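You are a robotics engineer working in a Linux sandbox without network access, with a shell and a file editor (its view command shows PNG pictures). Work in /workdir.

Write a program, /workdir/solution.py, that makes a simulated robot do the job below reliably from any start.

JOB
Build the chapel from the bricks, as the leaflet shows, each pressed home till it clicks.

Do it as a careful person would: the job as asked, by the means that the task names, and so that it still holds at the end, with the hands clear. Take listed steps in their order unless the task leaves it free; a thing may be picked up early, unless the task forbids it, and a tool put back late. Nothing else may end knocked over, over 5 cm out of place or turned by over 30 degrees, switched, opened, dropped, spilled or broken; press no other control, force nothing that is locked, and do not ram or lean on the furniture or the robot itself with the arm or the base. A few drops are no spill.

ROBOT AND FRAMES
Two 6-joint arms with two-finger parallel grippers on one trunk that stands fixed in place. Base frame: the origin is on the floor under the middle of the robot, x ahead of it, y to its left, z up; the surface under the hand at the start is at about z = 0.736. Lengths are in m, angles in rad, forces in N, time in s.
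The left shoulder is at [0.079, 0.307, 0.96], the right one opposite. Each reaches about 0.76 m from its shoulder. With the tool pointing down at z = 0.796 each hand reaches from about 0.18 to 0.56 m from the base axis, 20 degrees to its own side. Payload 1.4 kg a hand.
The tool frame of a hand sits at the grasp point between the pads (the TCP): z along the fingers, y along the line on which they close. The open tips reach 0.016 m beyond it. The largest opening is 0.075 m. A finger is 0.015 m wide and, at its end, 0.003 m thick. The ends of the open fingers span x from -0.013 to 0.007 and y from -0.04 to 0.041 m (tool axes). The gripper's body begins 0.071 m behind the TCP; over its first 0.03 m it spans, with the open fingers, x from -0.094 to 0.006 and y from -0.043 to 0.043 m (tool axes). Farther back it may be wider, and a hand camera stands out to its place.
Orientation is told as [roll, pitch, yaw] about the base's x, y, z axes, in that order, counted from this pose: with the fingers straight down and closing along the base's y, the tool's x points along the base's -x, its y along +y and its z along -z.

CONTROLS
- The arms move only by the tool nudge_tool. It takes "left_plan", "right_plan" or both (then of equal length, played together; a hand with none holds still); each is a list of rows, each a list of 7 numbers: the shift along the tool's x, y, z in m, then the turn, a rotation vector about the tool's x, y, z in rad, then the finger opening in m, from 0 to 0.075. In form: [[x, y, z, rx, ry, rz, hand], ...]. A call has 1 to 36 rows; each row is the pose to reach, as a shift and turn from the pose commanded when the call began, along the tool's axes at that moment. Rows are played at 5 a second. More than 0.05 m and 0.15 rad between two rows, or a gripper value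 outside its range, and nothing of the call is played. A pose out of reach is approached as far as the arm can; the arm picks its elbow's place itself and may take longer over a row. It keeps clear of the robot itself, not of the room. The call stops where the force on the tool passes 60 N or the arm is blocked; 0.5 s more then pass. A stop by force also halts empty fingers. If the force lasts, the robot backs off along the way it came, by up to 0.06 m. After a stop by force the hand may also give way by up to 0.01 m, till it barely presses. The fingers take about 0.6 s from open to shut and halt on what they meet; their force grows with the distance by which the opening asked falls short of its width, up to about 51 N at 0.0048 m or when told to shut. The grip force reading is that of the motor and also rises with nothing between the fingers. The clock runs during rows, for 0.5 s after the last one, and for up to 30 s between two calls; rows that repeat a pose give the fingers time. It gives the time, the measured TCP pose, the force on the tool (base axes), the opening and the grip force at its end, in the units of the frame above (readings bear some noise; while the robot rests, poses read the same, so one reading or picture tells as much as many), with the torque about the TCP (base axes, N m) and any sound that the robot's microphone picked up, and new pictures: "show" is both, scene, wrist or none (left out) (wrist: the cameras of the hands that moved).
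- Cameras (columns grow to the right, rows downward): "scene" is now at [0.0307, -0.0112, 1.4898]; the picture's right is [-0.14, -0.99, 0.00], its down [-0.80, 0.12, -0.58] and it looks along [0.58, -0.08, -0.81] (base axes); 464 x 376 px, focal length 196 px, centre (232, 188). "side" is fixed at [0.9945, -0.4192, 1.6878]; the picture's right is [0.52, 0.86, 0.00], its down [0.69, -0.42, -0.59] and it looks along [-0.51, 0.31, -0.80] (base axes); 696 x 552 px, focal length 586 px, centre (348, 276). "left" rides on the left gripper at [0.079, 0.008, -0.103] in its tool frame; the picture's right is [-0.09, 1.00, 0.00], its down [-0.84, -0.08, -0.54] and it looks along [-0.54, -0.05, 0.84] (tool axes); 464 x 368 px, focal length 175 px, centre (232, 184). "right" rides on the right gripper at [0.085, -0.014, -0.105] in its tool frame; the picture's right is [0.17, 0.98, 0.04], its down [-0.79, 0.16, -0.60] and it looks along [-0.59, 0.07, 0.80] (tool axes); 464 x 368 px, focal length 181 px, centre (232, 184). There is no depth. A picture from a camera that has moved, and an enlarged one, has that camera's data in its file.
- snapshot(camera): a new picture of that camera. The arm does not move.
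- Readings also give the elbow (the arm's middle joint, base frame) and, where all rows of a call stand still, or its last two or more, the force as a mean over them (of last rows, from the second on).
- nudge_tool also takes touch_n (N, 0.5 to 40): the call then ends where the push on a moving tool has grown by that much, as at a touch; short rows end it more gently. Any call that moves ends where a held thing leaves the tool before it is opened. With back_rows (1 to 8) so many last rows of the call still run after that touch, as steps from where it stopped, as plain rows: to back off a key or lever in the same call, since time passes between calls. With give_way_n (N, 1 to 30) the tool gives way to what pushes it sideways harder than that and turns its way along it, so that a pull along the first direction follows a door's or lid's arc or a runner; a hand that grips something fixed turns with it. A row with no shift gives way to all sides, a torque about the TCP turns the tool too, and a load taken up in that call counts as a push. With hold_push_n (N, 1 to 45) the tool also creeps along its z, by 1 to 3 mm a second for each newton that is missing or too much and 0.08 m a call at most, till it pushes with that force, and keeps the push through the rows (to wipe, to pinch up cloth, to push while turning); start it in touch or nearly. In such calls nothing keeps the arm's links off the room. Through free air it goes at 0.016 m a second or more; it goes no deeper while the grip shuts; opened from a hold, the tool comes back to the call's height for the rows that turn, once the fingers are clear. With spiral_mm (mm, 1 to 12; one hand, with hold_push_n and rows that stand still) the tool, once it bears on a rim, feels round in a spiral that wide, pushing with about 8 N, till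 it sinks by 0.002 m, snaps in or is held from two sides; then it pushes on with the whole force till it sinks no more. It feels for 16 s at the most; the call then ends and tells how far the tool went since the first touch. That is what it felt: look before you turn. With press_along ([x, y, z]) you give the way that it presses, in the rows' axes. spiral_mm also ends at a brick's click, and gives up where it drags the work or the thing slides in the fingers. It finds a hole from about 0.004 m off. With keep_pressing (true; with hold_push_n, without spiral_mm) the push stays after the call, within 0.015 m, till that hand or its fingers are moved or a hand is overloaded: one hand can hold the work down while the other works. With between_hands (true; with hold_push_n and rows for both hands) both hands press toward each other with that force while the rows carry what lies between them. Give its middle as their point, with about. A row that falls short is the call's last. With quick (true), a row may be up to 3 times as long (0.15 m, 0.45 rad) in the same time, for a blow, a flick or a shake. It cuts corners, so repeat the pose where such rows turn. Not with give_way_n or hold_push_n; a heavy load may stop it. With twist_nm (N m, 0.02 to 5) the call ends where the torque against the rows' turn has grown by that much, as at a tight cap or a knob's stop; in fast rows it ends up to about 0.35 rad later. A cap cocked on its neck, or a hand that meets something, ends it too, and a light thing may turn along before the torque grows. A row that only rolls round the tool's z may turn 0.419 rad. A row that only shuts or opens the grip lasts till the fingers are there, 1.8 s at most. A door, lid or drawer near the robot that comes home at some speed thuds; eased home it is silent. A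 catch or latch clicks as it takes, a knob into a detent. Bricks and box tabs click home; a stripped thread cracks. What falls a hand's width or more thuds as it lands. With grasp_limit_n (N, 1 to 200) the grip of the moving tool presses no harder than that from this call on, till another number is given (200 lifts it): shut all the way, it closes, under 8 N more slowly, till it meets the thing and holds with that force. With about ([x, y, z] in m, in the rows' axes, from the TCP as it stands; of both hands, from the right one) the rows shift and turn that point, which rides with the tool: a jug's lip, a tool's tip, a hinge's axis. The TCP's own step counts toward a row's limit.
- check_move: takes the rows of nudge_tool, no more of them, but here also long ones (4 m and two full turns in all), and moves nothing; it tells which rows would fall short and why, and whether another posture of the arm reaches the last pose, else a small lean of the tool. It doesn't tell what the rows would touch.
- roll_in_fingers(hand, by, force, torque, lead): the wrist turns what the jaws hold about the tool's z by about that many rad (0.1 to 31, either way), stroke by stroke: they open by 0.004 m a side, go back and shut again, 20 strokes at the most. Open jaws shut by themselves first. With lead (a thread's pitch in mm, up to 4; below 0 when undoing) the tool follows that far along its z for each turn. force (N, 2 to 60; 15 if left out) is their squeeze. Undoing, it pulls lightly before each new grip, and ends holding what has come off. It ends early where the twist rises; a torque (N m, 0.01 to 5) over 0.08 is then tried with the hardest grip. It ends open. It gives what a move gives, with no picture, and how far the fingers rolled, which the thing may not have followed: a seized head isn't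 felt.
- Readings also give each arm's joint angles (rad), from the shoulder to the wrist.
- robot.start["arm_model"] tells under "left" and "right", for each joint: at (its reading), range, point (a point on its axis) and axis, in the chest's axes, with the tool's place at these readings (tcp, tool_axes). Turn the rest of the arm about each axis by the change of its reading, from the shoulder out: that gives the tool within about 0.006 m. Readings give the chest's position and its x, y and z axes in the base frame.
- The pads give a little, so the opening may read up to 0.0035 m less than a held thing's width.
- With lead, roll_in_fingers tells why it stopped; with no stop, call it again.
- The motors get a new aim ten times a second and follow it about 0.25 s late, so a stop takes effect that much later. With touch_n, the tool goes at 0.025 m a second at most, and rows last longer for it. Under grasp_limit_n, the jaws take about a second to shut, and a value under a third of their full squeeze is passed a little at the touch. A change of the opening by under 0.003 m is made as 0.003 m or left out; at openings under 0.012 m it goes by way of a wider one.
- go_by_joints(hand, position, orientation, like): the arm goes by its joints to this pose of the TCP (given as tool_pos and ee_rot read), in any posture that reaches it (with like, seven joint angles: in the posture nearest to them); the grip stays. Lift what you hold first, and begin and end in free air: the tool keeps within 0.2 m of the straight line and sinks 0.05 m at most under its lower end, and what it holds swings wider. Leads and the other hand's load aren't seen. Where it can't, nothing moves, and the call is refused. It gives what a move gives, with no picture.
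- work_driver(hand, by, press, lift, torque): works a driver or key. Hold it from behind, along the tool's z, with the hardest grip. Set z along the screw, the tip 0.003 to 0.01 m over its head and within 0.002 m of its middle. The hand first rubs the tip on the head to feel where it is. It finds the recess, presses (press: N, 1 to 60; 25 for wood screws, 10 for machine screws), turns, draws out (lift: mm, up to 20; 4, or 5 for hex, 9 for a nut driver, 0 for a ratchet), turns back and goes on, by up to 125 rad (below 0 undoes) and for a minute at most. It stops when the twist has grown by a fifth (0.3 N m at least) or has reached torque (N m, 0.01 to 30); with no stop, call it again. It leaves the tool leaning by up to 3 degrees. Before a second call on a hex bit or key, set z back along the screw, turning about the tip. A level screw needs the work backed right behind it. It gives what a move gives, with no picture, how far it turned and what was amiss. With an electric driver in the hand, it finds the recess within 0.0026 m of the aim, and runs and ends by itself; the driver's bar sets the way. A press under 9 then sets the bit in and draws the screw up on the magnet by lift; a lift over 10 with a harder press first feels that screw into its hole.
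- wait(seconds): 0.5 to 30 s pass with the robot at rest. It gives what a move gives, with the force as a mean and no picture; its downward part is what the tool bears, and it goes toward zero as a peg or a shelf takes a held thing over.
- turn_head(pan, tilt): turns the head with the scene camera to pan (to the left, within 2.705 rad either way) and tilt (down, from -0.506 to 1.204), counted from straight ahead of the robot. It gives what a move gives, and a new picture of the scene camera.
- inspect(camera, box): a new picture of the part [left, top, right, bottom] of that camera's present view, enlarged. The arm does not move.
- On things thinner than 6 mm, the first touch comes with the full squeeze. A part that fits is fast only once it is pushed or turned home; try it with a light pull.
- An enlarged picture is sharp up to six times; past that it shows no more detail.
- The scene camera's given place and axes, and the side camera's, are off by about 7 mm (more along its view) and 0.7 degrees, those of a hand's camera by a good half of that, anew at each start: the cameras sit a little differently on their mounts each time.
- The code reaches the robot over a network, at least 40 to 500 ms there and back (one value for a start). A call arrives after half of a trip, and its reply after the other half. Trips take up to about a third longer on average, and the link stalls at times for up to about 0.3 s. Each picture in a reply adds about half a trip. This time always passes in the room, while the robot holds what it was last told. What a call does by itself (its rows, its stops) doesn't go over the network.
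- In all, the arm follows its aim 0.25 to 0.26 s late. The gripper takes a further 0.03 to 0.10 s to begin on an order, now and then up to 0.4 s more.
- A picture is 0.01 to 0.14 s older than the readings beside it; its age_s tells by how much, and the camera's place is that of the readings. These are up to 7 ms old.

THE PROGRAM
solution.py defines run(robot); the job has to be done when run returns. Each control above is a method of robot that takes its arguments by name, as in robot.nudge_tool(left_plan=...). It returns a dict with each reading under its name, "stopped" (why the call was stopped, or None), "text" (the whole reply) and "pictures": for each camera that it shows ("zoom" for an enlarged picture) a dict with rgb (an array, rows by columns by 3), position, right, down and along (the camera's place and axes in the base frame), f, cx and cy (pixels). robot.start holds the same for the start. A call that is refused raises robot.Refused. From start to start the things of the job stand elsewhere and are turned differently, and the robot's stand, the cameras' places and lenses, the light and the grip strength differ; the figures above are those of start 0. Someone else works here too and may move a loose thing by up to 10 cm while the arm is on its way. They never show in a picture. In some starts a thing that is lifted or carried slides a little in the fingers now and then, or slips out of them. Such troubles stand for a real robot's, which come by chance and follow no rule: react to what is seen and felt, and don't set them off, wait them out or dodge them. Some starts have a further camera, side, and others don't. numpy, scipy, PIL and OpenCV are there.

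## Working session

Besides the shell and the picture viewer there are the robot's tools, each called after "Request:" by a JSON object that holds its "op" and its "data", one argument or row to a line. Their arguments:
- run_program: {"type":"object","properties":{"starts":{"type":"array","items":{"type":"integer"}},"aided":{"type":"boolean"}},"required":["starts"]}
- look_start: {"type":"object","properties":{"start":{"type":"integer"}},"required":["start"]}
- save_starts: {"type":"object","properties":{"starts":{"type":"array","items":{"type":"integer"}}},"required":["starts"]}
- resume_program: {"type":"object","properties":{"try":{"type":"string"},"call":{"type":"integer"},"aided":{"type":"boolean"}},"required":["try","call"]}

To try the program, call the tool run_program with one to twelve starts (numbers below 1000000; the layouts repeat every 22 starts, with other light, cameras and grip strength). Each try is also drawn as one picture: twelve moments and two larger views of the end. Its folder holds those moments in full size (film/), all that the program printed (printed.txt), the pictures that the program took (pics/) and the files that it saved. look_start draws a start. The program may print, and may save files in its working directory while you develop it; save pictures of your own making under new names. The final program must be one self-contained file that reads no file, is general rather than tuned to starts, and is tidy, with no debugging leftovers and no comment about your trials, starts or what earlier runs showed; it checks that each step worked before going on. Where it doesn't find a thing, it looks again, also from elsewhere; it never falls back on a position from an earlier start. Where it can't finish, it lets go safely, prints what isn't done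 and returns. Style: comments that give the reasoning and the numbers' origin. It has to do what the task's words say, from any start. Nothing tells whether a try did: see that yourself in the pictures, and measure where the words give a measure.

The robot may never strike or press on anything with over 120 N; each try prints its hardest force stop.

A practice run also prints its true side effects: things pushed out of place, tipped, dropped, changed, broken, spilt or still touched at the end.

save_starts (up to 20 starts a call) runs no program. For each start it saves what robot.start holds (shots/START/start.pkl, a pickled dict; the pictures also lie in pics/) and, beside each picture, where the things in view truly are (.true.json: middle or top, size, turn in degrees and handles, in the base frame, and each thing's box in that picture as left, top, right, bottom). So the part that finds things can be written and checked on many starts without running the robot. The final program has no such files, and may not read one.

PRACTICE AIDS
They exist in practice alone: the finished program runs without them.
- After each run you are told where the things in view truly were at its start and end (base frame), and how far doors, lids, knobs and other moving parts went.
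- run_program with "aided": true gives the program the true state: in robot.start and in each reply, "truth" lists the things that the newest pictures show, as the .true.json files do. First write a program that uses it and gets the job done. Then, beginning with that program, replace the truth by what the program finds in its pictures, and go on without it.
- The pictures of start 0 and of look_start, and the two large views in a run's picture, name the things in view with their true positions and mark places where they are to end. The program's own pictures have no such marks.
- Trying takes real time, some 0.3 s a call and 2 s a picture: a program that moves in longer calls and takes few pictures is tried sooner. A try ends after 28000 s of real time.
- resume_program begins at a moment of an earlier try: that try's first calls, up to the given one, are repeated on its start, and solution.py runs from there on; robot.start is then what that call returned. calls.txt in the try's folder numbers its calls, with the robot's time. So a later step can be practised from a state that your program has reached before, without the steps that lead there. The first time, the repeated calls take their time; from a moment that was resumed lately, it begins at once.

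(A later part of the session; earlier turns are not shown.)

```bash
cd /workdir; cat src/b_view.py
```

```text
# ---------------------------------------------------------------- fitting shapes to pictures

def visible_edges(parts, eye, step, blinds=()):
    """The edge samples of parts, a list of (shape, pose), that the eye can see.

    blinds are further (solid, pose, margin) that only hide things. Column 8 numbers the part.
    """
    blocks = []
    for index, (shape, frame) in enumerate(parts):
        rows = shape.outline(apply(inverse(frame), eye), step)
        rows[:, :3] = apply(frame, rows[:, :3])
        rows[:, 3:6] = rows[:, 3:6] @ frame[:3, :3].T
        blocks.append(np.column_stack([rows, np.full(len(rows), index)]))
    rows = np.vstack(blocks)
    for index, (shape, frame) in enumerate(parts if len(parts) > 1 else ()):
        local, local_eye = apply(inverse(frame), rows[:, :3]), apply(inverse(frame), eye)
        hidden = shape.hides(local_eye, local) | shape.studs_hide(local_eye, local)
        rows = rows[~hidden | (rows[:, 8] == index)]
    for solid, frame, margin in blinds:
        back = inverse(frame)
        rows = rows[~solid.hides(apply(back, eye), apply(back, rows[:, :3]), margin)]
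    return rows


class View:
    """A picture with its pinhole camera. Poses that its methods take are in the camera's frame."""

    DIRECTIONS = 16

    def __init__(self, picture):
        self.rgb = picture['rgb']
        self.f = picture['f']
        self.centre = np.array([picture['cx'], picture['cy']]) - 0.5   # pixel centres at whole numbers
        axes = np.column_stack([picture['right'], picture['down'], picture['along']])
        self.frame = pose(picture['position'], Rotation.from_matrix(axes).as_matrix())
        self.size = np.array(self.rgb.shape[1::-1])
        self._slopes = {}

    def project(self, points):
        return self.f * points[..., :2] / np.maximum(points[..., 2:], 1e-3) + self.centre

    def ray(self, pixel):
        plane = (np.asarray(pixel) - self.centre) / self.f
        return np.concatenate([plane, np.ones_like(plane[..., :1])], axis=-1)

    def inside(self, pixels, border=2):
        return ((pixels >= border) & (pixels < self.size - 1 - border)).all(axis=-1)

    def slopes(self, blur):
        """Gradients of the log picture, so that dark bricks' edges count like bright ones'."""
        if blur not in self._slopes:
            smooth = cv2.GaussianBlur(np.log(self.rgb.astype(np.float32) + 30), (0, 0), blur)
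            scale = (blur + 0.5) * 2.5 / 8   # a step of 1 then reads as about 1
            self._slopes[blur] = (cv2.Sobel(smooth, -1, 1, 0, scale=scale), cv2.Sobel(smooth, -1, 0, 1, scale=scale))
        return self._slopes[blur]

    def lay(self, rows, frame):
        """Where edge samples fall in the picture: points, pixels and the edges' unit normals."""
        points = apply(frame, rows[:, :3])
        pixels = self.project(points)
        tangent = self.project(points + 1e-4 * rows[:, 3:6] @ frame[:3, :3].T) - pixels
        tangent /= np.maximum(norm(tangent), 1e-9)[:, None]
        return points, pixels, np.column_stack([-tangent[:, 1], tangent[:, 0]])

    def across(self, pixels, normals, signs, offsets, blur):
        """The contrast across each edge sample at the given offsets along its normal."""
        where = (pixels[:, None] + offsets[:, None] * normals[:, None]).astype(np.float32)
        gx, gy = (cv2.remap(g, where[..., 0], where[..., 1], cv2.INTER_LINEAR) for g in self.slopes(blur))
        nx, ny = normals[:, 0, None, None], normals[:, 1, None, None]
        square, oblique = gx * nx + gy * ny, gy * nx - gx * ny
        contrast = np.where(signs[:, None] == 0, np.sqrt((square ** 2).mean(axis=2)), signs[:, None] * square.mean(axis=2))
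        return np.maximum(contrast - 0.7 * np.sqrt((oblique ** 2).mean(axis=2)), 0)

    def evidence(self, rows, frame, slack=0.0004):
        """For each sample in the picture, from 0 to 1, how clearly an edge runs within slack of it."""
        points, pixels, normals = self.lay(rows, frame)
        reach = max(0.8, slack * self.f / np.median(points[:, 2]))
        signed, either = (saturate(self.across(pixels, normals, signs, np.linspace(-reach, reach, 5), 0.8).max(axis=1))
                          for signs in (rows[:, 6], 0 * rows[:, 6]))
        # In glare a brick's top outshines its studs, so the wrong sign counts too, for less.
        return np.maximum(signed, 0.7 * either), self.inside(pixels)

    def quality(self, rows, frame):
        if len(rows) < 10:
            return 0.0
        seen, inside = self.evidence(rows, frame)
        return float(np.average(seen, weights=rows[:, 7] * inside + 1e-9)) if inside.sum() >= 10 else 0.0

    def refine(self, rows, frame, spread, reaches=(0.002, 0.0014, 0.001, 0.0007, 0.0005, 0.0005), prior=None):
        """Moves the pose till the edge samples lie on the picture's edges (robust least squares).

        spread is how far the pose may be from prior: shifts along and turns about its own axes.
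        reaches is how far from each sample an edge is sought, round by round.
        """
        prior = frame if prior is None else prior
        stiffness = np.diag(1 / np.square(spread))
        for reach in reaches:
            points, pixels, normals = self.lay(rows, frame)
            keep = self.inside(pixels)
            if keep.sum() < 10:
                break
            points, pixels, normals, used = points[keep], pixels[keep], normals[keep], rows[keep]
            span = max(1.5, reach * self.f / np.median(points[:, 2]))
            offsets = np.linspace(-span, span, 17)
            contrast = self.across(pixels, normals, used[:, 6], offsets, 0.8 if span < 5 else 1.4)
            peak = (contrast[:, 1:-1] >= contrast[:, :-2]) & (contrast[:, 1:-1] >= contrast[:, 2:])
            merit = peak * np.sqrt(contrast[:, 1:-1]) * np.exp(-0.5 * (offsets[1:-1] / span) ** 2)
            best = merit.argmax(axis=1) + 1
            left, top, right = (contrast[np.arange(len(best)), best + k] for k in (-1, 0, 1))
            between = np.clip(0.5 * (left - right) / np.minimum(left - 2 * top + right, -1e-6), -0.5, 0.5)
            miss = offsets[best] + between * (offsets[1] - offsets[0])
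            weight = used[:, 7] * saturate(top) * (merit.max(axis=1) > 0)
            # how a sample moves along its normal, in pixels, when its point moves
            pull = np.column_stack([normals, -(normals * points[:, :2]).sum(axis=1) / points[:, 2]])
            pull = (pull * (self.f / points[:, 2:])) @ frame[:3, :3]
            jacobian = np.column_stack([pull, np.cross(used[:, :3], pull)])
            away = inverse(prior) @ frame
            away = np.concatenate([away[:3, 3], turn_of(away)])
            step = np.zeros(6)
            for width in (1.0, 0.5, 0.35):
                robust = weight / (1 + ((miss - jacobian @ step) / (width * span)) ** 2) ** 2
                robust = robust / EDGE_NOISE ** 2
                step = np.linalg.solve(jacobian.T @ (jacobian * robust[:, None]) + stiffness,
                                       jacobian.T @ (robust * miss) - stiffness @ away)
            frame = frame @ pose(step[:3], step[3:])
        return frame

    def edge_maps(self, shrink):
        """For the search: per direction, how clearly an edge runs at each pixel of a shrunk picture."""
        key = ('maps', shrink)
        if key not in self._slopes:
            size = tuple(int(n) for n in self.size // shrink)
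            crop = self.rgb[:size[1] * shrink, :size[0] * shrink]
            small = np.log(cv2.resize(crop.astype(np.float32), size, interpolation=cv2.INTER_AREA) + 30)
            small = cv2.GaussianBlur(small, (0, 0), 0.6)
            gx, gy = cv2.Sobel(small, -1, 1, 0, scale=0.34), cv2.Sobel(small, -1, 0, 1, scale=0.34)
            xx, xy, yy, x, y = (g.mean(axis=2) for g in (gx * gx, gx * gy, gy * gy, gx, gy))
            maps = np.zeros((2, self.DIRECTIONS, size[1], size[0]), np.uint8)
            for k in range(self.DIRECTIONS):
                c, s = (float(f(2 * np.pi * k / self.DIRECTIONS)) for f in (np.cos, np.sin))
                square = np.maximum(c * c * xx + 2 * c * s * xy + s * s * yy, 0)
                oblique = 0.7 * np.sqrt(np.maximum(xx + yy - square, 0))
                maps[0, k] = 255 * saturate(np.maximum(np.sqrt(square) - oblique, 0))
                maps[1, k] = 255 * saturate(np.maximum(c * x + s * y - oblique, 0))
            self._slopes[key] = maps.reshape(-1, size[1], size[0])
        return self._slopes[key]

    def slide(self, rows, frame, radius, shrink):
        """The samples' mean evidence for every shift of up to radius shrunk pixels in the picture."""
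        maps = self.edge_maps(shrink)
        _, pixels, normals = self.lay(rows, frame)
        normals = normals * np.where(rows[:, 6] < 0, -1, 1)[:, None]
        layers = np.round(np.arctan2(normals[:, 1], normals[:, 0]) * self.DIRECTIONS / (2 * np.pi)).astype(int)
        layers = layers % self.DIRECTIONS + self.DIRECTIONS * (rows[:, 6] != 0)
        corner = np.round((pixels + 0.5) / shrink - 0.5).astype(int) - radius
        width = 2 * radius + 1
        total = np.zeros((width, width), np.int32)
        height_of, width_of = maps.shape[1:]
        for layer, (u, v) in zip(layers.tolist(), corner.tolist()):
            if 0 <= u <= width_of - width and 0 <= v <= height_of - width:
                total += maps[layer, v:v + width, u:u + width]
            elif -width < u < width_of and -width < v < height_of:
                patch = maps[layer, max(v, 0):v + width, max(u, 0):u + width]
                total[max(-v, 0):max(-v, 0) + patch.shape[0], max(-u, 0):max(-u, 0) + patch.shape[1]] += patch
        return total / (255.0 * len(rows))


EDGE_NOISE = 1.5   # pixels; more than one sample's scatter, since neighbours err together


def saturate(contrast):
    """0 for grain (about 0.03 in the log picture), near 1 for any clear edge."""
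    return contrast ** 2 / (contrast ** 2 + 0.07 ** 2)
```

```bash
cd /workdir; cat src/c_survey.py
```

```text
# ---------------------------------------------------------------- finding pieces on the table

def footprint(shape, frame):
    x, y = shape.half
    return apply(frame, [(-x, -y, 0), (x, -y, 0), (x, y, 0), (-x, y, 0)])[:, :2]


def overlap(one, other):
    return cv2.intersectConvexConvex(np.float32(one * 1000), np.float32(other * 1000))[0] * 1e-6


def on_level(view, camera, pixels, height):
    """Where the rays through these pixels meet the level plane at height."""
    rays = view.ray(pixels) @ camera[:3, :3].T
    return camera[:3, 3] + rays * ((height - camera[2, 3]) / rays[..., 2:])


def mosaic(tiles):
    """Joins overlapping enlarged pictures of one camera and focal length into one picture."""
    origin = np.max([(t['cx'], t['cy']) for t in tiles], axis=0)
    shifts = [origin - (t['cx'], t['cy']) for t in tiles]
    size = tuple(int(n) for n in np.max(shifts, axis=0) + tiles[0]['rgb'].shape[1::-1] - 1)
    joined = np.zeros((size[1], size[0], 3), np.uint8)
    filled = np.zeros((size[1], size[0]), bool)
    for tile, (u, v) in zip(tiles, shifts):
        move = np.float32([[1, 0, u], [0, 1, v]])
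        laid = cv2.warpAffine(tile['rgb'], move, size, borderMode=cv2.BORDER_REPLICATE)
        covered = cv2.warpAffine(np.ones(tile['rgb'].shape[:2], np.uint8), move, size, flags=cv2.INTER_NEAREST) > 0
        shared = covered & filled
        # Each picture has its own exposure; a step at a seam would read as an edge.
        gain = np.median((joined[shared] + 1.0) / (laid[shared] + 1.0), axis=0) if shared.any() else 1
        joined[covered & ~filled] = np.clip(laid[covered & ~filled] * gain, 0, 255)
        filled |= covered
    return dict(tiles[0], rgb=joined, cx=origin[0], cy=origin[1])


def cropped(picture, low, high):
    low = np.maximum(low, 0).astype(int)
    return dict(picture, rgb=picture['rgb'][low[1]:int(high[1]), low[0]:int(high[0])],
                cx=picture['cx'] - low[0], cy=picture['cy'] - low[1])


def bare_table(rgb, middle):
    """The table top: the smooth region, free of edges, that covers most of the mask middle."""
    smooth = cv2.GaussianBlur(np.log(rgb.astype(np.float32) + 30), (0, 0), 1.2)
    steep = cv2.magnitude(cv2.Sobel(smooth, -1, 1, 0), cv2.Sobel(smooth, -1, 0, 1)).max(axis=2) * 0.53
    tint = smooth - smooth.mean(axis=2, keepdims=True)
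    coloured = np.abs(tint - np.median(tint[middle], axis=0)).max(axis=2) > 0.1
    busy = cv2.morphologyEx(np.uint8((steep > 0.11) | coloured), cv2.MORPH_CLOSE, np.ones((5, 5), np.uint8))
    _, labels = cv2.connectedComponents(1 - busy, connectivity=4)
    votes = np.bincount(labels[middle])
    votes[0] = 0
    return labels == votes.argmax()


def edge_headings(view, camera, mask, height):
    """The likeliest headings, modulo a quarter turn, of the straight level edges within mask."""
    gx, gy = view.slopes(1.4)
    channel = (gx ** 2 + gy ** 2).argmax(axis=2)[..., None]
    gx, gy = (np.take_along_axis(g, channel, 2)[..., 0][mask] for g in (gx, gy))
    pixels = np.argwhere(mask)[:, ::-1].astype(float)
    strength = np.hypot(gx, gy) + 1e-9
    run = (on_level(view, camera, pixels + np.column_stack([-gy, gx]) / strength[:, None], height)
           - on_level(view, camera, pixels, height))
    degrees = np.degrees(np.arctan2(run[:, 1], run[:, 0])).round().astype(int) % 90
    votes = np.bincount(degrees, np.minimum(strength, 0.5) ** 2, 90)
    votes = sum(np.roll(votes, k) * (4 - abs(k)) for k in range(-3, 4))
    headings = []
    for _ in range(3):
        peak = int(votes.argmax())
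        headings.append(np.radians(peak))
        votes[np.arange(peak - 7, peak + 8) % 90] = 0
    return headings


def silhouette(view, shape, frame, mask=None, value=1):
    mask = np.zeros(view.rgb.shape[:2], np.uint8) if mask is None else mask
    outline = view.project(apply(frame, np.vstack([shape.corners, shape.studs])))
    return cv2.fillConvexPoly(mask, cv2.convexHull(np.int32(outline.round())), value)


def grown(mask, by):
    return (cv2.dilate if by > 0 else cv2.erode)(np.uint8(mask), np.ones((2 * abs(by) + 1,) * 2, np.uint8)) > 0


def colour_of(view, shape, frame):
    """Brightness, red over green and blue over green of a fitted shape, as logs against the table's."""
    mask = silhouette(view, shape, frame)
    millimetre = max(1, round(0.001 * view.f / frame[2, 3]))
    inner, around = grown(mask, -millimetre), grown(mask, 20 * millimetre) & ~grown(mask, 8 * millimetre)
    if inner.sum() < 10 or around.sum() < 10:
        return np.zeros(3)
    colours, ground = np.log(view.rgb[inner] + 12.0), np.log(view.rgb[around] + 12.0)
    grey = np.ptp(ground, axis=1) < 0.3
    ground = ground[grey] if grey.sum() > 10 else ground
    # Glare bleaches a brick's top, so its colour is read from its darker part.
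    order = np.argsort(colours.mean(axis=1))
    red, green, blue = colours[order[len(order) // 10:len(order) // 2]].mean(axis=0) - np.median(ground, axis=0)
    return np.array([(red + green + blue) / 3, red - green, blue - green])


# What colour_of gives for each plastic, and how much that varies with light and camera.
COLOURS = {
    'green': ((-0.95, -1.1, -0.85), (0.3, 0.25, 0.25)),
    'red': ((-1.2, 1.65, 0.1), (0.3, 0.3, 0.45)),
    'purple': ((-1.25, 0.52, 0.98), (0.3, 0.15, 0.18)),
    'blue': ((-1.35, -0.55, 0.98), (0.3, 0.2, 0.18)),
    'light blue': ((-0.4, -0.4, 0.22), (0.3, 0.1, 0.1)),
    'yellow': ((-0.9, 0.5, -1.12), (0.3, 0.13, 0.25)),
    'brown': ((-1.6, 0.48, -0.21), (0.3, 0.15, 0.15)),
    'grey': ((-0.75, 0.01, 0.01), (0.25, 0.06, 0.06)),
    'white': ((0.1, 0.04, -0.05), (0.25, 0.06, 0.06)),
    'beige': ((0.3, 0.07, -0.25), (0.3, 0.08, 0.13)),
}


def colour_miss(colour, name):
    """By how many spreads a colour misses a plastic's; glare may add white light, at a price."""
    (level, red, blue), spread = COLOURS[name]
    glare = np.array([0, 0.02, 0.05, 0.1, 0.2, 0.4, 0.8, 1.4])
    plain = np.array([red, 0, blue]) + level - (red + blue) / 3
    seen = np.log(np.exp(2.2 * plain) + glare[:, None]) / 2.2   # light adds up before the camera's gamma
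    seen = np.column_stack([seen.mean(axis=1), seen[:, 0] - seen[:, 1], seen[:, 2] - seen[:, 1]])
    return float(np.sqrt((((seen - colour) / spread) ** 2).sum(axis=1) + 9 * np.sqrt(glare)).min())


# The colours in which each shape lies on the table, spare bricks included.
STOCK = {BASE: ('green',), TILE: ('beige',), PLATE: ('red',), SLOPE: ('red',), B12: ('yellow',), B14: ('yellow',),
         B22: ('brown', 'white', 'light blue', 'grey'), B23: ('grey', 'blue', 'purple'), B24: ('white', 'red')}


class Sighting:
    """A shape found in a picture: its pose in the room, how well it fits and its colour."""

    def __init__(self, view, camera, shape, frame, rows):
        self.shape, self.frame = shape, camera @ frame
        evidence, inside = view.evidence(rows, frame)
        self.quality = np.average(evidence * inside, weights=rows[:, 7])
        if shape is TILE:   # its few edges are easily matched, so its top has to be blank as well
            ghosts = PLATE.outline(inverse(frame)[:3, 3], 0.0015)
            self.quality -= 0.1 + view.evidence(ghosts[ghosts[:, 6] != 0], frame)[0].mean()
        self.colour = colour_of(view, shape, frame)
        oddness = min(colour_miss(self.colour, name) for name in STOCK[shape])
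        # Part of a brick fits a smaller shape as well as the whole fits its own, but is worth less.
        self.worth = (self.quality - 0.42) * rows[:, 7].sum() / (1 + min(oddness / 6, 1) ** 2)


def search_patch(view, camera, mask, table):
    """Tries each small shape near the middle of mask, along the headings of the edges there."""
    to_camera, radius = inverse(camera), 26
    middle = on_level(view, camera, np.argwhere(mask).mean(axis=0)[::-1], table + 0.012)
    headings = edge_headings(view, camera, mask, table + 0.012)
    trials = []
    for shape in SMALL_SHAPES:
        own = []
        for yaw in np.add.outer(headings, np.arange(0, shape.period - 0.1, np.pi / 2)).ravel():
            frame = flat(middle[0], middle[1], table, yaw)
            rows = visible_edges([(shape, np.eye(4))], apply(inverse(frame), camera[:3, 3]), 0.003)
            scores = view.slide(rows, to_camera @ frame, radius, 1)
            shift = np.array(np.unravel_index(scores.argmax(), scores.shape))[::-1] - radius
            frame[:3, 3] = on_level(view, camera, view.project(apply(to_camera, frame[:3, 3])) + shift, table)
            own.append(((scores.max() - 0.22) * len(rows), shape, frame))
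        trials += sorted(own, key=lambda trial: -trial[0])[:2 if shape.sloped else 1]
    best = max(trial[0] for trial in trials)
    sightings = []
    for worth, shape, frame in trials:
        if worth > 0.4 * best:
            rows = visible_edges([(shape, np.eye(4))], apply(inverse(frame), camera[:3, 3]), 0.0015)
            seen = view.refine(rows, to_camera @ frame, (0.003, 0.003, 0.004, 0.005, 0.005, 0.1),
                               reaches=(0.0025, 0.0018, 0.0014, 0.0012))
            sightings.append(Sighting(view, camera, shape, seen, rows))
    return [sighting for sighting in sightings if sighting.quality > 0.62]


def locate(view, parts, frame, radius, spread, turns=(0,), lifts=(0,), blinds=(), keep=3):
    """Finds parts near frame: slides their edges over the picture, then refines the best matches.

    turns and lifts are tried about and along the frame's z. Returns the pose and its quality.
    """
    def edges(at, step):
        back = inverse(at)
        return visible_edges(parts, back[:3, 3], step, [(solid, back @ own, margin) for solid, own, margin in blinds])

    rows = edges(frame, 0.003)
    rows = rows[view.inside(view.lay(rows, frame)[1])]
    if len(rows) < 10:
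        return frame, 0.0
    rows = rows[np.random.default_rng(0).permutation(len(rows))[:400]]
    anchor = rows[:, :3].mean(axis=0)
    scale = view.f / apply(frame, anchor)[2]
    shrink = max(1, round(scale * 0.0008))
    reach = max(1, round(radius * scale / shrink))
    peaks = []
    for turn in turns:
        for lift in lifts:
            trial = frame @ pose(anchor + lift * UP, turn * UP) @ pose(-anchor)
            scores = view.slide(rows, trial, reach, shrink)
            start, normal = apply(trial, anchor), trial[:3, 2]
            for _ in range(keep):
                v, u = np.unravel_index(scores.argmax(), scores.shape)
                ray = view.ray(view.project(start) + shrink * (np.array([u, v]) - reach))
                peaks.append((scores[v, u], shifted(trial, ray * (start @ normal) / (ray @ normal) - start)))
                scores[max(v - 5, 0):v + 6, max(u - 5, 0):u + 6] = 0
    results, tried = [], []
    for _, trial in sorted(peaks, key=lambda peak: -peak[0]):
        place = apply(trial, anchor)
        if len(tried) < keep and all(norm(view.project(place) - view.project(other)) > 0.005 * scale for other in tried):
            tried.append(place)
            rows = edges(trial, 0.002)
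            trial = view.refine(rows, trial, spread, reaches=(0.003, 0.0025, 0.002, 0.0015, 0.001))
            results.append((view.quality(rows, trial), trial))
    frame = max(results, key=lambda result: result[0])[1]
    rows = edges(frame, 0.0012)
    frame = view.refine(rows, frame, spread, reaches=(0.0012, 0.0008, 0.0006, 0.0005))
    return frame, view.quality(rows, frame)


def locate_on_studs(view, parts, frame, radius, spread, blinds=(), **search):
    """As locate, but also tries the fit one stud further each way: a field of studs matches there nearly as well."""
    best = locate(view, parts, frame, radius, spread, blinds=blinds, **search)
    for _ in range(4):
        others = [locate(view, parts, best[0] @ pose((x * PITCH, y * PITCH, 0)), 0.002, spread, blinds=blinds, keep=1)
                  for x, y in ((1, 0), (-1, 0), (0, 1), (0, -1))]
        other = max(others, key=lambda result: result[1])
        if other[1] <= best[1]:
            break
        best = other
    return best


class Overview:
    """What a picture from well above shows of the table, at about a pixel to the millimetre."""

    def __init__(self, picture, camera, table):
        self.picture, self.camera, self.table = picture, camera, table
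        self.view = View(picture)
        middle = np.zeros(self.view.rgb.shape[:2], np.uint8)
        corners = [(x, y, table) for x, y in ((0.3, -0.3), (0.6, -0.3), (0.6, 0.3), (0.3, 0.3))]
        cv2.fillConvexPoly(middle, np.int32(self.view.project(apply(inverse(camera), corners))), 1)
        self.bare = bare_table(self.view.rgb, middle > 0)
        top = cv2.fillConvexPoly(np.zeros_like(middle), cv2.convexHull(cv2.findNonZero(np.uint8(self.bare))), 1)
        self.things = top * ~self.bare
        self.outline = self.ground_outline(top)

    def ground_outline(self, mask):
        pixels = cv2.convexHull(cv2.findNonZero(np.uint8(mask)))[:, 0]
        return np.float32(on_level(self.view, self.camera, pixels, self.table)[:, :2])

    def leaflet(self, known):
        """The leaflet as a list of one box, or of none. It is the big thing at the table's far side."""
        mask = self.things.copy()
        for shape, frame in known:
            silhouette(self.view, shape, inverse(self.camera) @ frame, mask, 0)
        count, labels, stats, middles = cv2.connectedComponentsWithStats(np.uint8(grown(grown(mask, -25), 25)))
        far = [k for k in range(1, count) if on_level(self.view, self.camera, middles[k], self.table)[0] > 0.6]
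        if not far:
            return []
        blob = labels == max(far, key=lambda k: stats[k, 4])
        self.things = self.things * ~grown(blob, 3)
        # Its foot is the straight part of the blob's lower border; bricks that touch it there are outvoted.
        columns = np.flatnonzero(blob.any(axis=0))
        rows = len(blob) - 1 - blob[::-1, columns].argmax(axis=0)
        border = on_level(self.view, self.camera, np.column_stack([columns, rows]), self.table)
        pairs = np.random.default_rng(0).integers(len(border), size=(200, 2))
        lines = [flat(*border[a], np.arctan2(*(border[b] - border[a])[1::-1]) - np.pi / 2) for a, b in np.sort(pairs)[:, ::-1]]
        foot = max(lines, key=lambda line: (np.abs(apply(inverse(line), border)[:, 0]) < 0.005).sum())
        along = apply(inverse(foot), border)[:, 1]
        # The card leans back by a good 15 degrees and is 0.3 m high.
        middle = foot @ pose((0, (along.min() + along.max()) / 2, 0), (0, np.radians(15), 0)) @ pose((0.1, 0, 0.16))
        return [(middle, (0.1, np.ptp(along) / 2 + 0.01, 0.18))]

    def base_plate(self, parts):
        """The pose of the base plate with what is built on it, or None."""
        red, green, blue = np.moveaxis(self.view.rgb.astype(np.int16), 2, 0)
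        greens = grown(grown(self.things * (green > 1.2 * red + 8) * (green > 1.15 * blue + 8), 7), -7)
        count, labels, stats, _ = cv2.connectedComponentsWithStats(np.uint8(greens))
        best, spread = (0.5, None), (0.01, 0.01, 0.002, 0.01, 0.01, 0.1)
        for label in np.argsort(-stats[1:, 4])[:2] + 1:
            mask = labels == label
            if stats[label, 4] < 1500 or self.bare[grown(mask, 25) & ~mask].mean() < 0.15:
                continue
            ground = on_level(self.view, self.camera, np.argwhere(mask)[:, ::-1], self.table + THIN)
            (x, y), _, angle = cv2.minAreaRect(np.float32(ground[:, :2]))
            view = View(cropped(self.picture, stats[label, :2] - 120, stats[label, :2] + stats[label, 2:4] + 80))
            for yaw in np.radians(angle) + np.arange(2 if len(parts) == 1 else 4) * np.pi / 2:
                seen, quality = locate(view, parts, inverse(self.camera) @ flat(x, y, self.table, yaw), 0.025,
                                       spread, turns=np.radians([-2, 0, 2]), keep=4)
                if quality > best[0]:
                    best = (quality, view, seen)
        return best[1] and self.camera @ locate_on_studs(best[1], parts, best[2], 0.002, spread)[0]

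    def loose_pieces(self, known):
        """Sightings of all small shapes but those in known, a list of (shape, pose)."""
        mask = self.things.copy()
        for shape, frame in known:
            silhouette(self.view, shape, inverse(self.camera) @ frame, mask, 0)
        # Bricks have bare table about them; the pictures on the leaflet do not.
        mask = grown(grown(mask, -4), 4) & (cv2.blur(np.float32(self.bare), (81, 81)) > 0.15)
        count, labels, stats, _ = cv2.connectedComponentsWithStats(np.uint8(mask))
        trials = []
        for label in range(1, count):
            if stats[label, 4] < 200:
                continue
            pixels = np.argwhere(labels == label)[:, ::-1]
            # A blob too big for one brick may be several that touch: search it cell by cell.
            cell = 110 if stats[label, 4] < 4500 and stats[label, 2:4].max() < 110 else 45
            cells = (pixels - pixels.min(axis=0)) // cell @ (1, 1000)
            for key in np.unique(cells):
                part = pixels[cells == key]
                if len(part) >= 200:
                    low = np.maximum(part.min(axis=0) - 70, 0)
                    view = View(cropped(self.picture, low, part.max(axis=0) + 70))
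                    patch = np.zeros(view.rgb.shape[:2], np.uint8)
                    patch[part[:, 1] - low[1], part[:, 0] - low[0]] = 1
                    trials += search_patch(view, self.camera, grown(patch, 2), self.table)
        found, taken = [], [footprint(*part) for part in known]
        for sighting in sorted(trials, key=lambda s: -s.worth):
            ground = footprint(sighting.shape, sighting.frame)
            if all(overlap(ground, other) < 1e-4 for other in taken):
                own = silhouette(self.view, sighting.shape, inverse(self.camera) @ sighting.frame)
                if self.bare[grown(own, 16) & ~grown(own, 6)].mean() > 0.3 and self.bare[own > 0].mean() < 0.5:
                    found.append(sighting)
                    taken.append(ground)
        return found
```

```bash
cd /workdir; cat src/d_arm.py
```

```text
# ---------------------------------------------------------------- the arms

# The links as robot.start["arm_model"] gives them. Both arms are counted here with the right one's signs.
SIDES = {'left': 1, 'right': -1}
SHOULDER, SHOULDER_OUT = np.array([0.06, 0.3, 0.96]), 0.02
UPPER_ARM, FOREARM, WRIST_LINK = 0.264, np.array([-0.06, 0, 0.245]), 0.074
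WRIST_TO_TCP = np.array([0.044, 0, 0.1663])
JOINT_LOW = np.array([-2.58, -1.54, 0.035, -1.536, 0.035, -2.06])
JOINT_HIGH = np.array([2.58, 2.06, 3.05, 1.536, 3.107, 2.06])
FINGERS_DOWN = np.diag([-1.0, 1.0, -1.0])
# Leaning the hand by this much puts the grasp point under the wrist, so a press does not bend the wrist.
UPRIGHT = np.arctan2(WRIST_TO_TCP[0], WRIST_TO_TCP[2])
WIDEST = 0.075


def chain(side, joints):
    """The tool's pose at these joint angles, and each joint's axis as a point and a direction."""
    turn, shoulder, elbow, pitch, sway, roll = joints
    links = (((SHOULDER[0], side * SHOULDER[1], SHOULDER[2]), (0, 0, 1), turn),
             ((SHOULDER_OUT, 0, 0), (0, 1, 0), shoulder),
             ((0, 0, UPPER_ARM), (0, 1, 0), elbow),
             (FOREARM, (0, 1, 0), pitch - np.pi),
             ((0, 0, -WRIST_LINK), (-1, 0, 0), sway - np.pi / 2),
             ((0, 0, 0), (0, 0, -1), roll))
    frame, axes = np.eye(4), []
    for place, axis, angle in links:
        frame = frame @ pose(place, np.multiply(axis, angle))
        axes.append((frame[:3, 3], frame[:3, :3] @ axis))
    return frame @ pose(turn=FINGERS_DOWN) @ pose(WRIST_TO_TCP), axes


def solve(side, tool):
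    """The joint angles for a tool pose, and how much farther the arm could stretch (below 0: too far)."""
    wrist = apply(tool, -WRIST_TO_TCP) - SHOULDER * (1, side, 1)
    turn = np.arctan2(wrist[1], wrist[0])
    hand = flat(0, 0, 0, -turn)[:3, :3] @ tool[:3, :3] @ FINGERS_DOWN
    pitch = np.arctan2(hand[0, 2], hand[2, 2])
    out = np.hypot(wrist[0], wrist[1]) - SHOULDER_OUT + WRIST_LINK * np.sin(pitch)
    up = wrist[2] + WRIST_LINK * np.cos(pitch)
    fore = norm(FOREARM)
    bend = np.arccos(np.clip((out ** 2 + up ** 2 - UPPER_ARM ** 2 - fore ** 2) / (2 * UPPER_ARM * fore), -1, 1))
    shoulder = np.arctan2(out, up) - np.arctan2(fore * np.sin(bend), UPPER_ARM + fore * np.cos(bend))
    elbow = bend - np.arctan2(FOREARM[0], FOREARM[2])
    joints = (turn, shoulder, elbow, pitch - shoulder - elbow + np.pi,
              np.pi / 2 + np.arcsin(np.clip(hand[1, 2], -1, 1)), -np.arctan2(hand[1, 0], hand[1, 1]))
    return np.array(joints), UPPER_ARM + fore - np.hypot(out, up)


def jacobian(axes, point):
    """How a point that rides with the tool shifts and turns, per joint."""
    return np.array([np.concatenate([np.cross(axis, point - at), axis]) for at, axis in axes]).T


# A finger's outline as the hand's camera shows it, in tool axes with y counted from the pad: from the
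# root of the slanted far edge round the tip to the root of the straight near edge.
FINGER_OUTLINE = np.array([(-35.8, 0, -30), (-16.6, 0, 1.6), (-1.6, 0, 17.6), (5.5, 1.7, 16), (6, 2.8, 14.5),
                           (5.9, 7.6, -12.2), (6, 12.8, -25)]) / 1000
FINGER_BODY = np.array([(0, 0, 16), (6, 0, 16), (6, 3, 16), (0, 3, 16), (-16.6, 0, 1.6), (-54, 0, -60),
                        (6, 0, -60), (6, 27, -60), (-54, 27, -60)]) / 1000
FINGERS = {side: Solid(FINGER_BODY * (1, side, 1)) for side in (-1, 1)}
TIP = np.array([0.003, 0, 0.016])   # midway between the fingers' very ends


def finger_edges(opening):
    """Edge samples of both fingers' outlines; the fingers are darker than anything behind them."""
    rows = []
    for side in (-1, 1):
        corners = (FINGER_OUTLINE + (0, opening / 2, 0)) * (1, side, 1)
        for a, b in zip(corners, corners[1:]):
            count = max(3, int(norm(b - a) / 0.001))
            rows += [(*(a + (b - a) * (k + 0.5) / count), *(b - a) / norm(b - a), -side, 1) for k in range(count)]
    return np.array(rows)


class Arm:
    """One arm: where its tool truly is, what its camera sees, and moves that allow for the joints' friction."""

    # Friction keeps each joint this far (rad) behind its aim; refined from the readings as the arm works.
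    USUAL_LAG = np.array([0.007, 0.025, 0.021, 0.018, 0.015, 0.016])
    # A joint has to run at least this far for its lag to be the same every time.
    RUN_UP = np.array([0.012, 0.025, 0.025, 0.025, 0.025, 0.025])

    STIFFNESS = np.array([80.0, 80.0, 80.0, 10.0, 10.0, 10.0])   # N m per rad

    def __init__(self, robot, name):
        self.robot, self.name, self.side = robot, name, SIDES[name]
        self.error = np.zeros(9)   # the six joints' zero errors and the shoulder's shift
        self.sightings = []
        self.lags = {way: self.USUAL_LAG.copy() for way in (-1, 1)}
        self.way = np.ones(6)
        self.aim = None            # the joint angles last commanded; None after a call that ended early
        self.opening = WIDEST
        self.note(robot.start)
        self.lens = robot.start['pictures'][name]
        self.mount = inverse(chain(self.side, self.joints)[0]) @ View(self.lens).frame

    def note(self, reply):
        self.reply = reply
        turn = Rotation.from_euler('xyz', reply[self.name + '_ee_rot']).as_matrix() @ FINGERS_DOWN
        self.joints = solve(self.side, pose(reply[self.name + '_tool_pos'], turn))[0]
        self.width = reply[self.name + '_width']
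        return reply

    def tool_at(self, joints):
        return shifted(chain(self.side, joints + self.error[:6])[0], self.error[6:])

    @property
    def tool(self):
        return self.tool_at(self.joints)

    @property
    def camera(self):
        return self.tool @ self.mount

    def joints_for(self, tool):
        return solve(self.side, shifted(tool, -self.error[6:]))[0] - self.error[:6]

    def radius(self, points):
        """How far points are from the upright axis that the arm turns about."""
        return norm(points[..., :2] - SHOULDER[:2] * (1, self.side) - self.error[6:8])

    def outward(self, points):
        away = (points - SHOULDER * (1, self.side, 1) - self.error[6:]) * (1, 1, 0)
        return away / norm(away)[..., None]

    def reaches(self, tool, spare=0.004):
        """Whether the pose is in reach, with room in every joint for the lag and the run-up."""
        joints, slack = solve(self.side, shifted(tool, -self.error[6:]))
        joints = joints - self.error[:6]
        return slack > spare and joints[2] > 0.38 and (joints > JOINT_LOW + 0.08).all() and (joints < JOINT_HIGH - 0.08).all()

    # ------------------------------------------------------------ seeing

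    def look(self, point, reach):
        """An enlarged picture that shows at least reach on every side of a point in the room."""
        lens, point = self.lens, apply(inverse(self.camera), point)
        size = np.array(lens['rgb'].shape[1::-1], float)
        depth = max(point[2], 0.03)
        half = size / 2 * np.clip(reach / depth * lens['f'] / (size[1] / 2), 1 / 5.5, 1)
        middle = np.clip(lens['f'] * point[:2] / depth + (lens['cx'], lens['cy']), half, size - half)
        box = np.concatenate([middle - half, middle + half]).tolist()
        return View(self.robot.inspect(camera=self.name, box=box)['pictures']['zoom'])

    def blinds(self, opening=None):
        """The fingers as things that hide others, in the camera's frame."""
        half = (self.width if opening is None else opening) / 2
        return [(FINGERS[side], inverse(self.mount) @ pose((0, side * half, 0)), 0.001) for side in (-1, 1)]

    def find_own_fingers(self):
        """Fits the open fingers' outline, which tells how the camera truly sits on its bracket."""
        view, rows = self.look(self.tool[:3, 3], 0.046), finger_edges(self.width)
        told, tries = inverse(self.mount), []
        for lift in (-0.006, 0, 0.006):
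            frame = shifted(told, lift * told[:3, 3] / norm(told[:3, 3]))
            scores = view.slide(rows, frame, 30, 2)
            shift = np.array(np.unravel_index(scores.argmax(), scores.shape))[::-1] - 30
            frame = shifted(frame, np.append(shift * 2 * frame[2, 3] / view.f, 0))
            frame = view.refine(rows, frame, [0.004] * 3 + [0.007] * 3, prior=told)
            tries.append((view.quality(rows, frame), frame))
        quality, frame = max(tries, key=lambda attempt: attempt[0])
        if quality > 0.75:
            self.mount = inverse(frame)
        return quality > 0.75

    def learn(self, seen, known, doubt):
        """Refits the arm's errors to one more sighting: a pose in the camera's frame that is known in the room.

        doubt holds the uncertainty of the known pose: three shifts and three turns, in the room's axes.
        """
        self.sightings.append((self.joints, self.mount @ seen, known, np.array(doubt)))
        usual = np.array([0.02, 0.025, 0.025, 0.04, 0.04, 0.05, 0.02, 0.02, 0.015])
        for _ in range(3):
            matrix, vector = np.diag(usual ** -2), -self.error / usual ** 2
            for joints, relative, truth, spread in self.sightings[-60:]:
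                tool, axes = chain(self.side, joints + self.error[:6])
                placed = tool @ relative
                miss = np.concatenate([truth[:3, 3] - placed[:3, 3] - self.error[6:], turn_of(truth @ inverse(placed))])
                rates = np.hstack([jacobian(axes, placed[:3, 3]), np.eye(6, 3)])
                weight = spread ** -2 / (1 + (miss / spread / 4) ** 2)
                matrix, vector = matrix + rates.T @ (rates * weight[:, None]), vector + rates.T @ (weight * miss)
            self.error = self.error + np.linalg.solve(matrix, vector)

    # ------------------------------------------------------------ moving

    def jump(self, joints):
        """Commands an absolute pose, after which the aim is known again."""
        tool = chain(self.side, joints)[0]
        angles = Rotation.from_matrix(tool[:3, :3] @ FINGERS_DOWN).as_euler('xyz')
        self.note(self.robot.go_by_joints(hand=self.name, position=tool[:3, 3].tolist(), orientation=angles.tolist()))
        self.aim = None if self.reply['stopped'] else np.array(joints, float)

    def play(self, path, opening=None, **options):
        """Commands a path of joint angles, one row each or more where a step is too long for a row."""
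        if self.aim is None:
            self.jump(self.joints)
        if opening is not None:
            self.opening = float(np.clip(opening, 0, WIDEST))
        steps = [(self.aim, chain(self.side, self.aim)[0])]
        for joints in path:
            start, count = steps[-1][0], 1
            while True:
                between = [start + (joints - start) * (k + 1) / count for k in range(count)]
                frames = [steps[-1][1]] + [chain(self.side, angles)[0] for angles in between]
                moves = [inverse(a) @ b for a, b in zip(frames, frames[1:])]
                excess = max(max(norm(move[:3, 3]) / 0.047, norm(turn_of(move)) / 0.13) for move in moves)
                if excess <= 1:
                    break
                count = max(count + 1, int(count * excess))
            steps += zip(between, frames[1:])
        while len(steps) > 1:
            rows, back = [], inverse(steps[0][1])
            for _, frame in steps[1:37]:
                turn = turn_of(back @ frame)
                if norm(turn) > 1.6:   # beyond this, rotation vectors differ by more than the turns between them
                    break
                rows.append([*(back @ frame)[:3, 3].tolist(), *turn.tolist(), self.opening])
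            steps = steps[len(rows):]
            self.note(self.robot.nudge_tool(**{self.name + '_plan': rows}, **options))
            self.aim = steps[0][0]
            if self.reply['stopped'] or 'out of reach' in self.reply['text']:
                self.aim = None
                break
        return self.reply

    def lag(self, way):
        return way * np.where(way > 0, self.lags[1], self.lags[-1])

    def ease_onto(self, tool, back, opening=None, before=()):
        """Comes to a pose from the offset back, with every joint running steadily one way.

        The joints then trail their aims by the same angles each time, which are added to the aims.
        That repeats to about half a millimetre, where small corrections in place would stick and jump.
        """
        end = self.joints_for(tool)
        run = end - self.joints_for(shifted(tool, back))
        self.way = np.where(np.abs(run) > 0.003, np.sign(run), self.way)
        start = end - self.way * np.maximum(np.abs(run), self.RUN_UP)
        path = [*before, *[start + self.lag(-self.way)] * 2]
        path += [end + (start - end) * share + self.lag(self.way) for share in (0.8, 0.55, 0.3, 0.1, 0, 0)]
        self.play(path, opening)
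        if self.aim is not None:
            trailing = np.clip((self.aim - self.joints) * self.way, -0.01, 0.05)
            for way, lags in self.lags.items():
                lags += 0.5 * (trailing - lags) * (self.way == way)
        return self.reply

    def carry_on(self, shift, turn=(0, 0, 0), rows=3, **options):
        """Continues the last approach by a short shift; each joint keeps the lag that it has."""
        tool = self.tool
        step = self.joints_for(pose(tool[:3, 3] + shift, pose(turn=turn)[:3, :3] @ tool[:3, :3])) - self.joints
        return self.play([self.aim + step * min(1, (k + 1) / rows) for k in range(rows + 1)], **options)

    def pushing(self, force, point, joints):
        """How far the joints' aims have to lead for the hand to push with force at a point in the room."""
        axes = chain(self.side, joints + self.error[:6])[1]
        return jacobian(axes, point - self.error[6:])[:3].T @ force / self.STIFFNESS

    def grip(self, opening, rows=1, **options):
        if self.aim is None:
            self.jump(self.joints)
        return self.play([self.aim] * rows, opening, **options)

    def wait(self, seconds=0.5):
        return self.note(self.robot.wait(seconds=seconds))
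```

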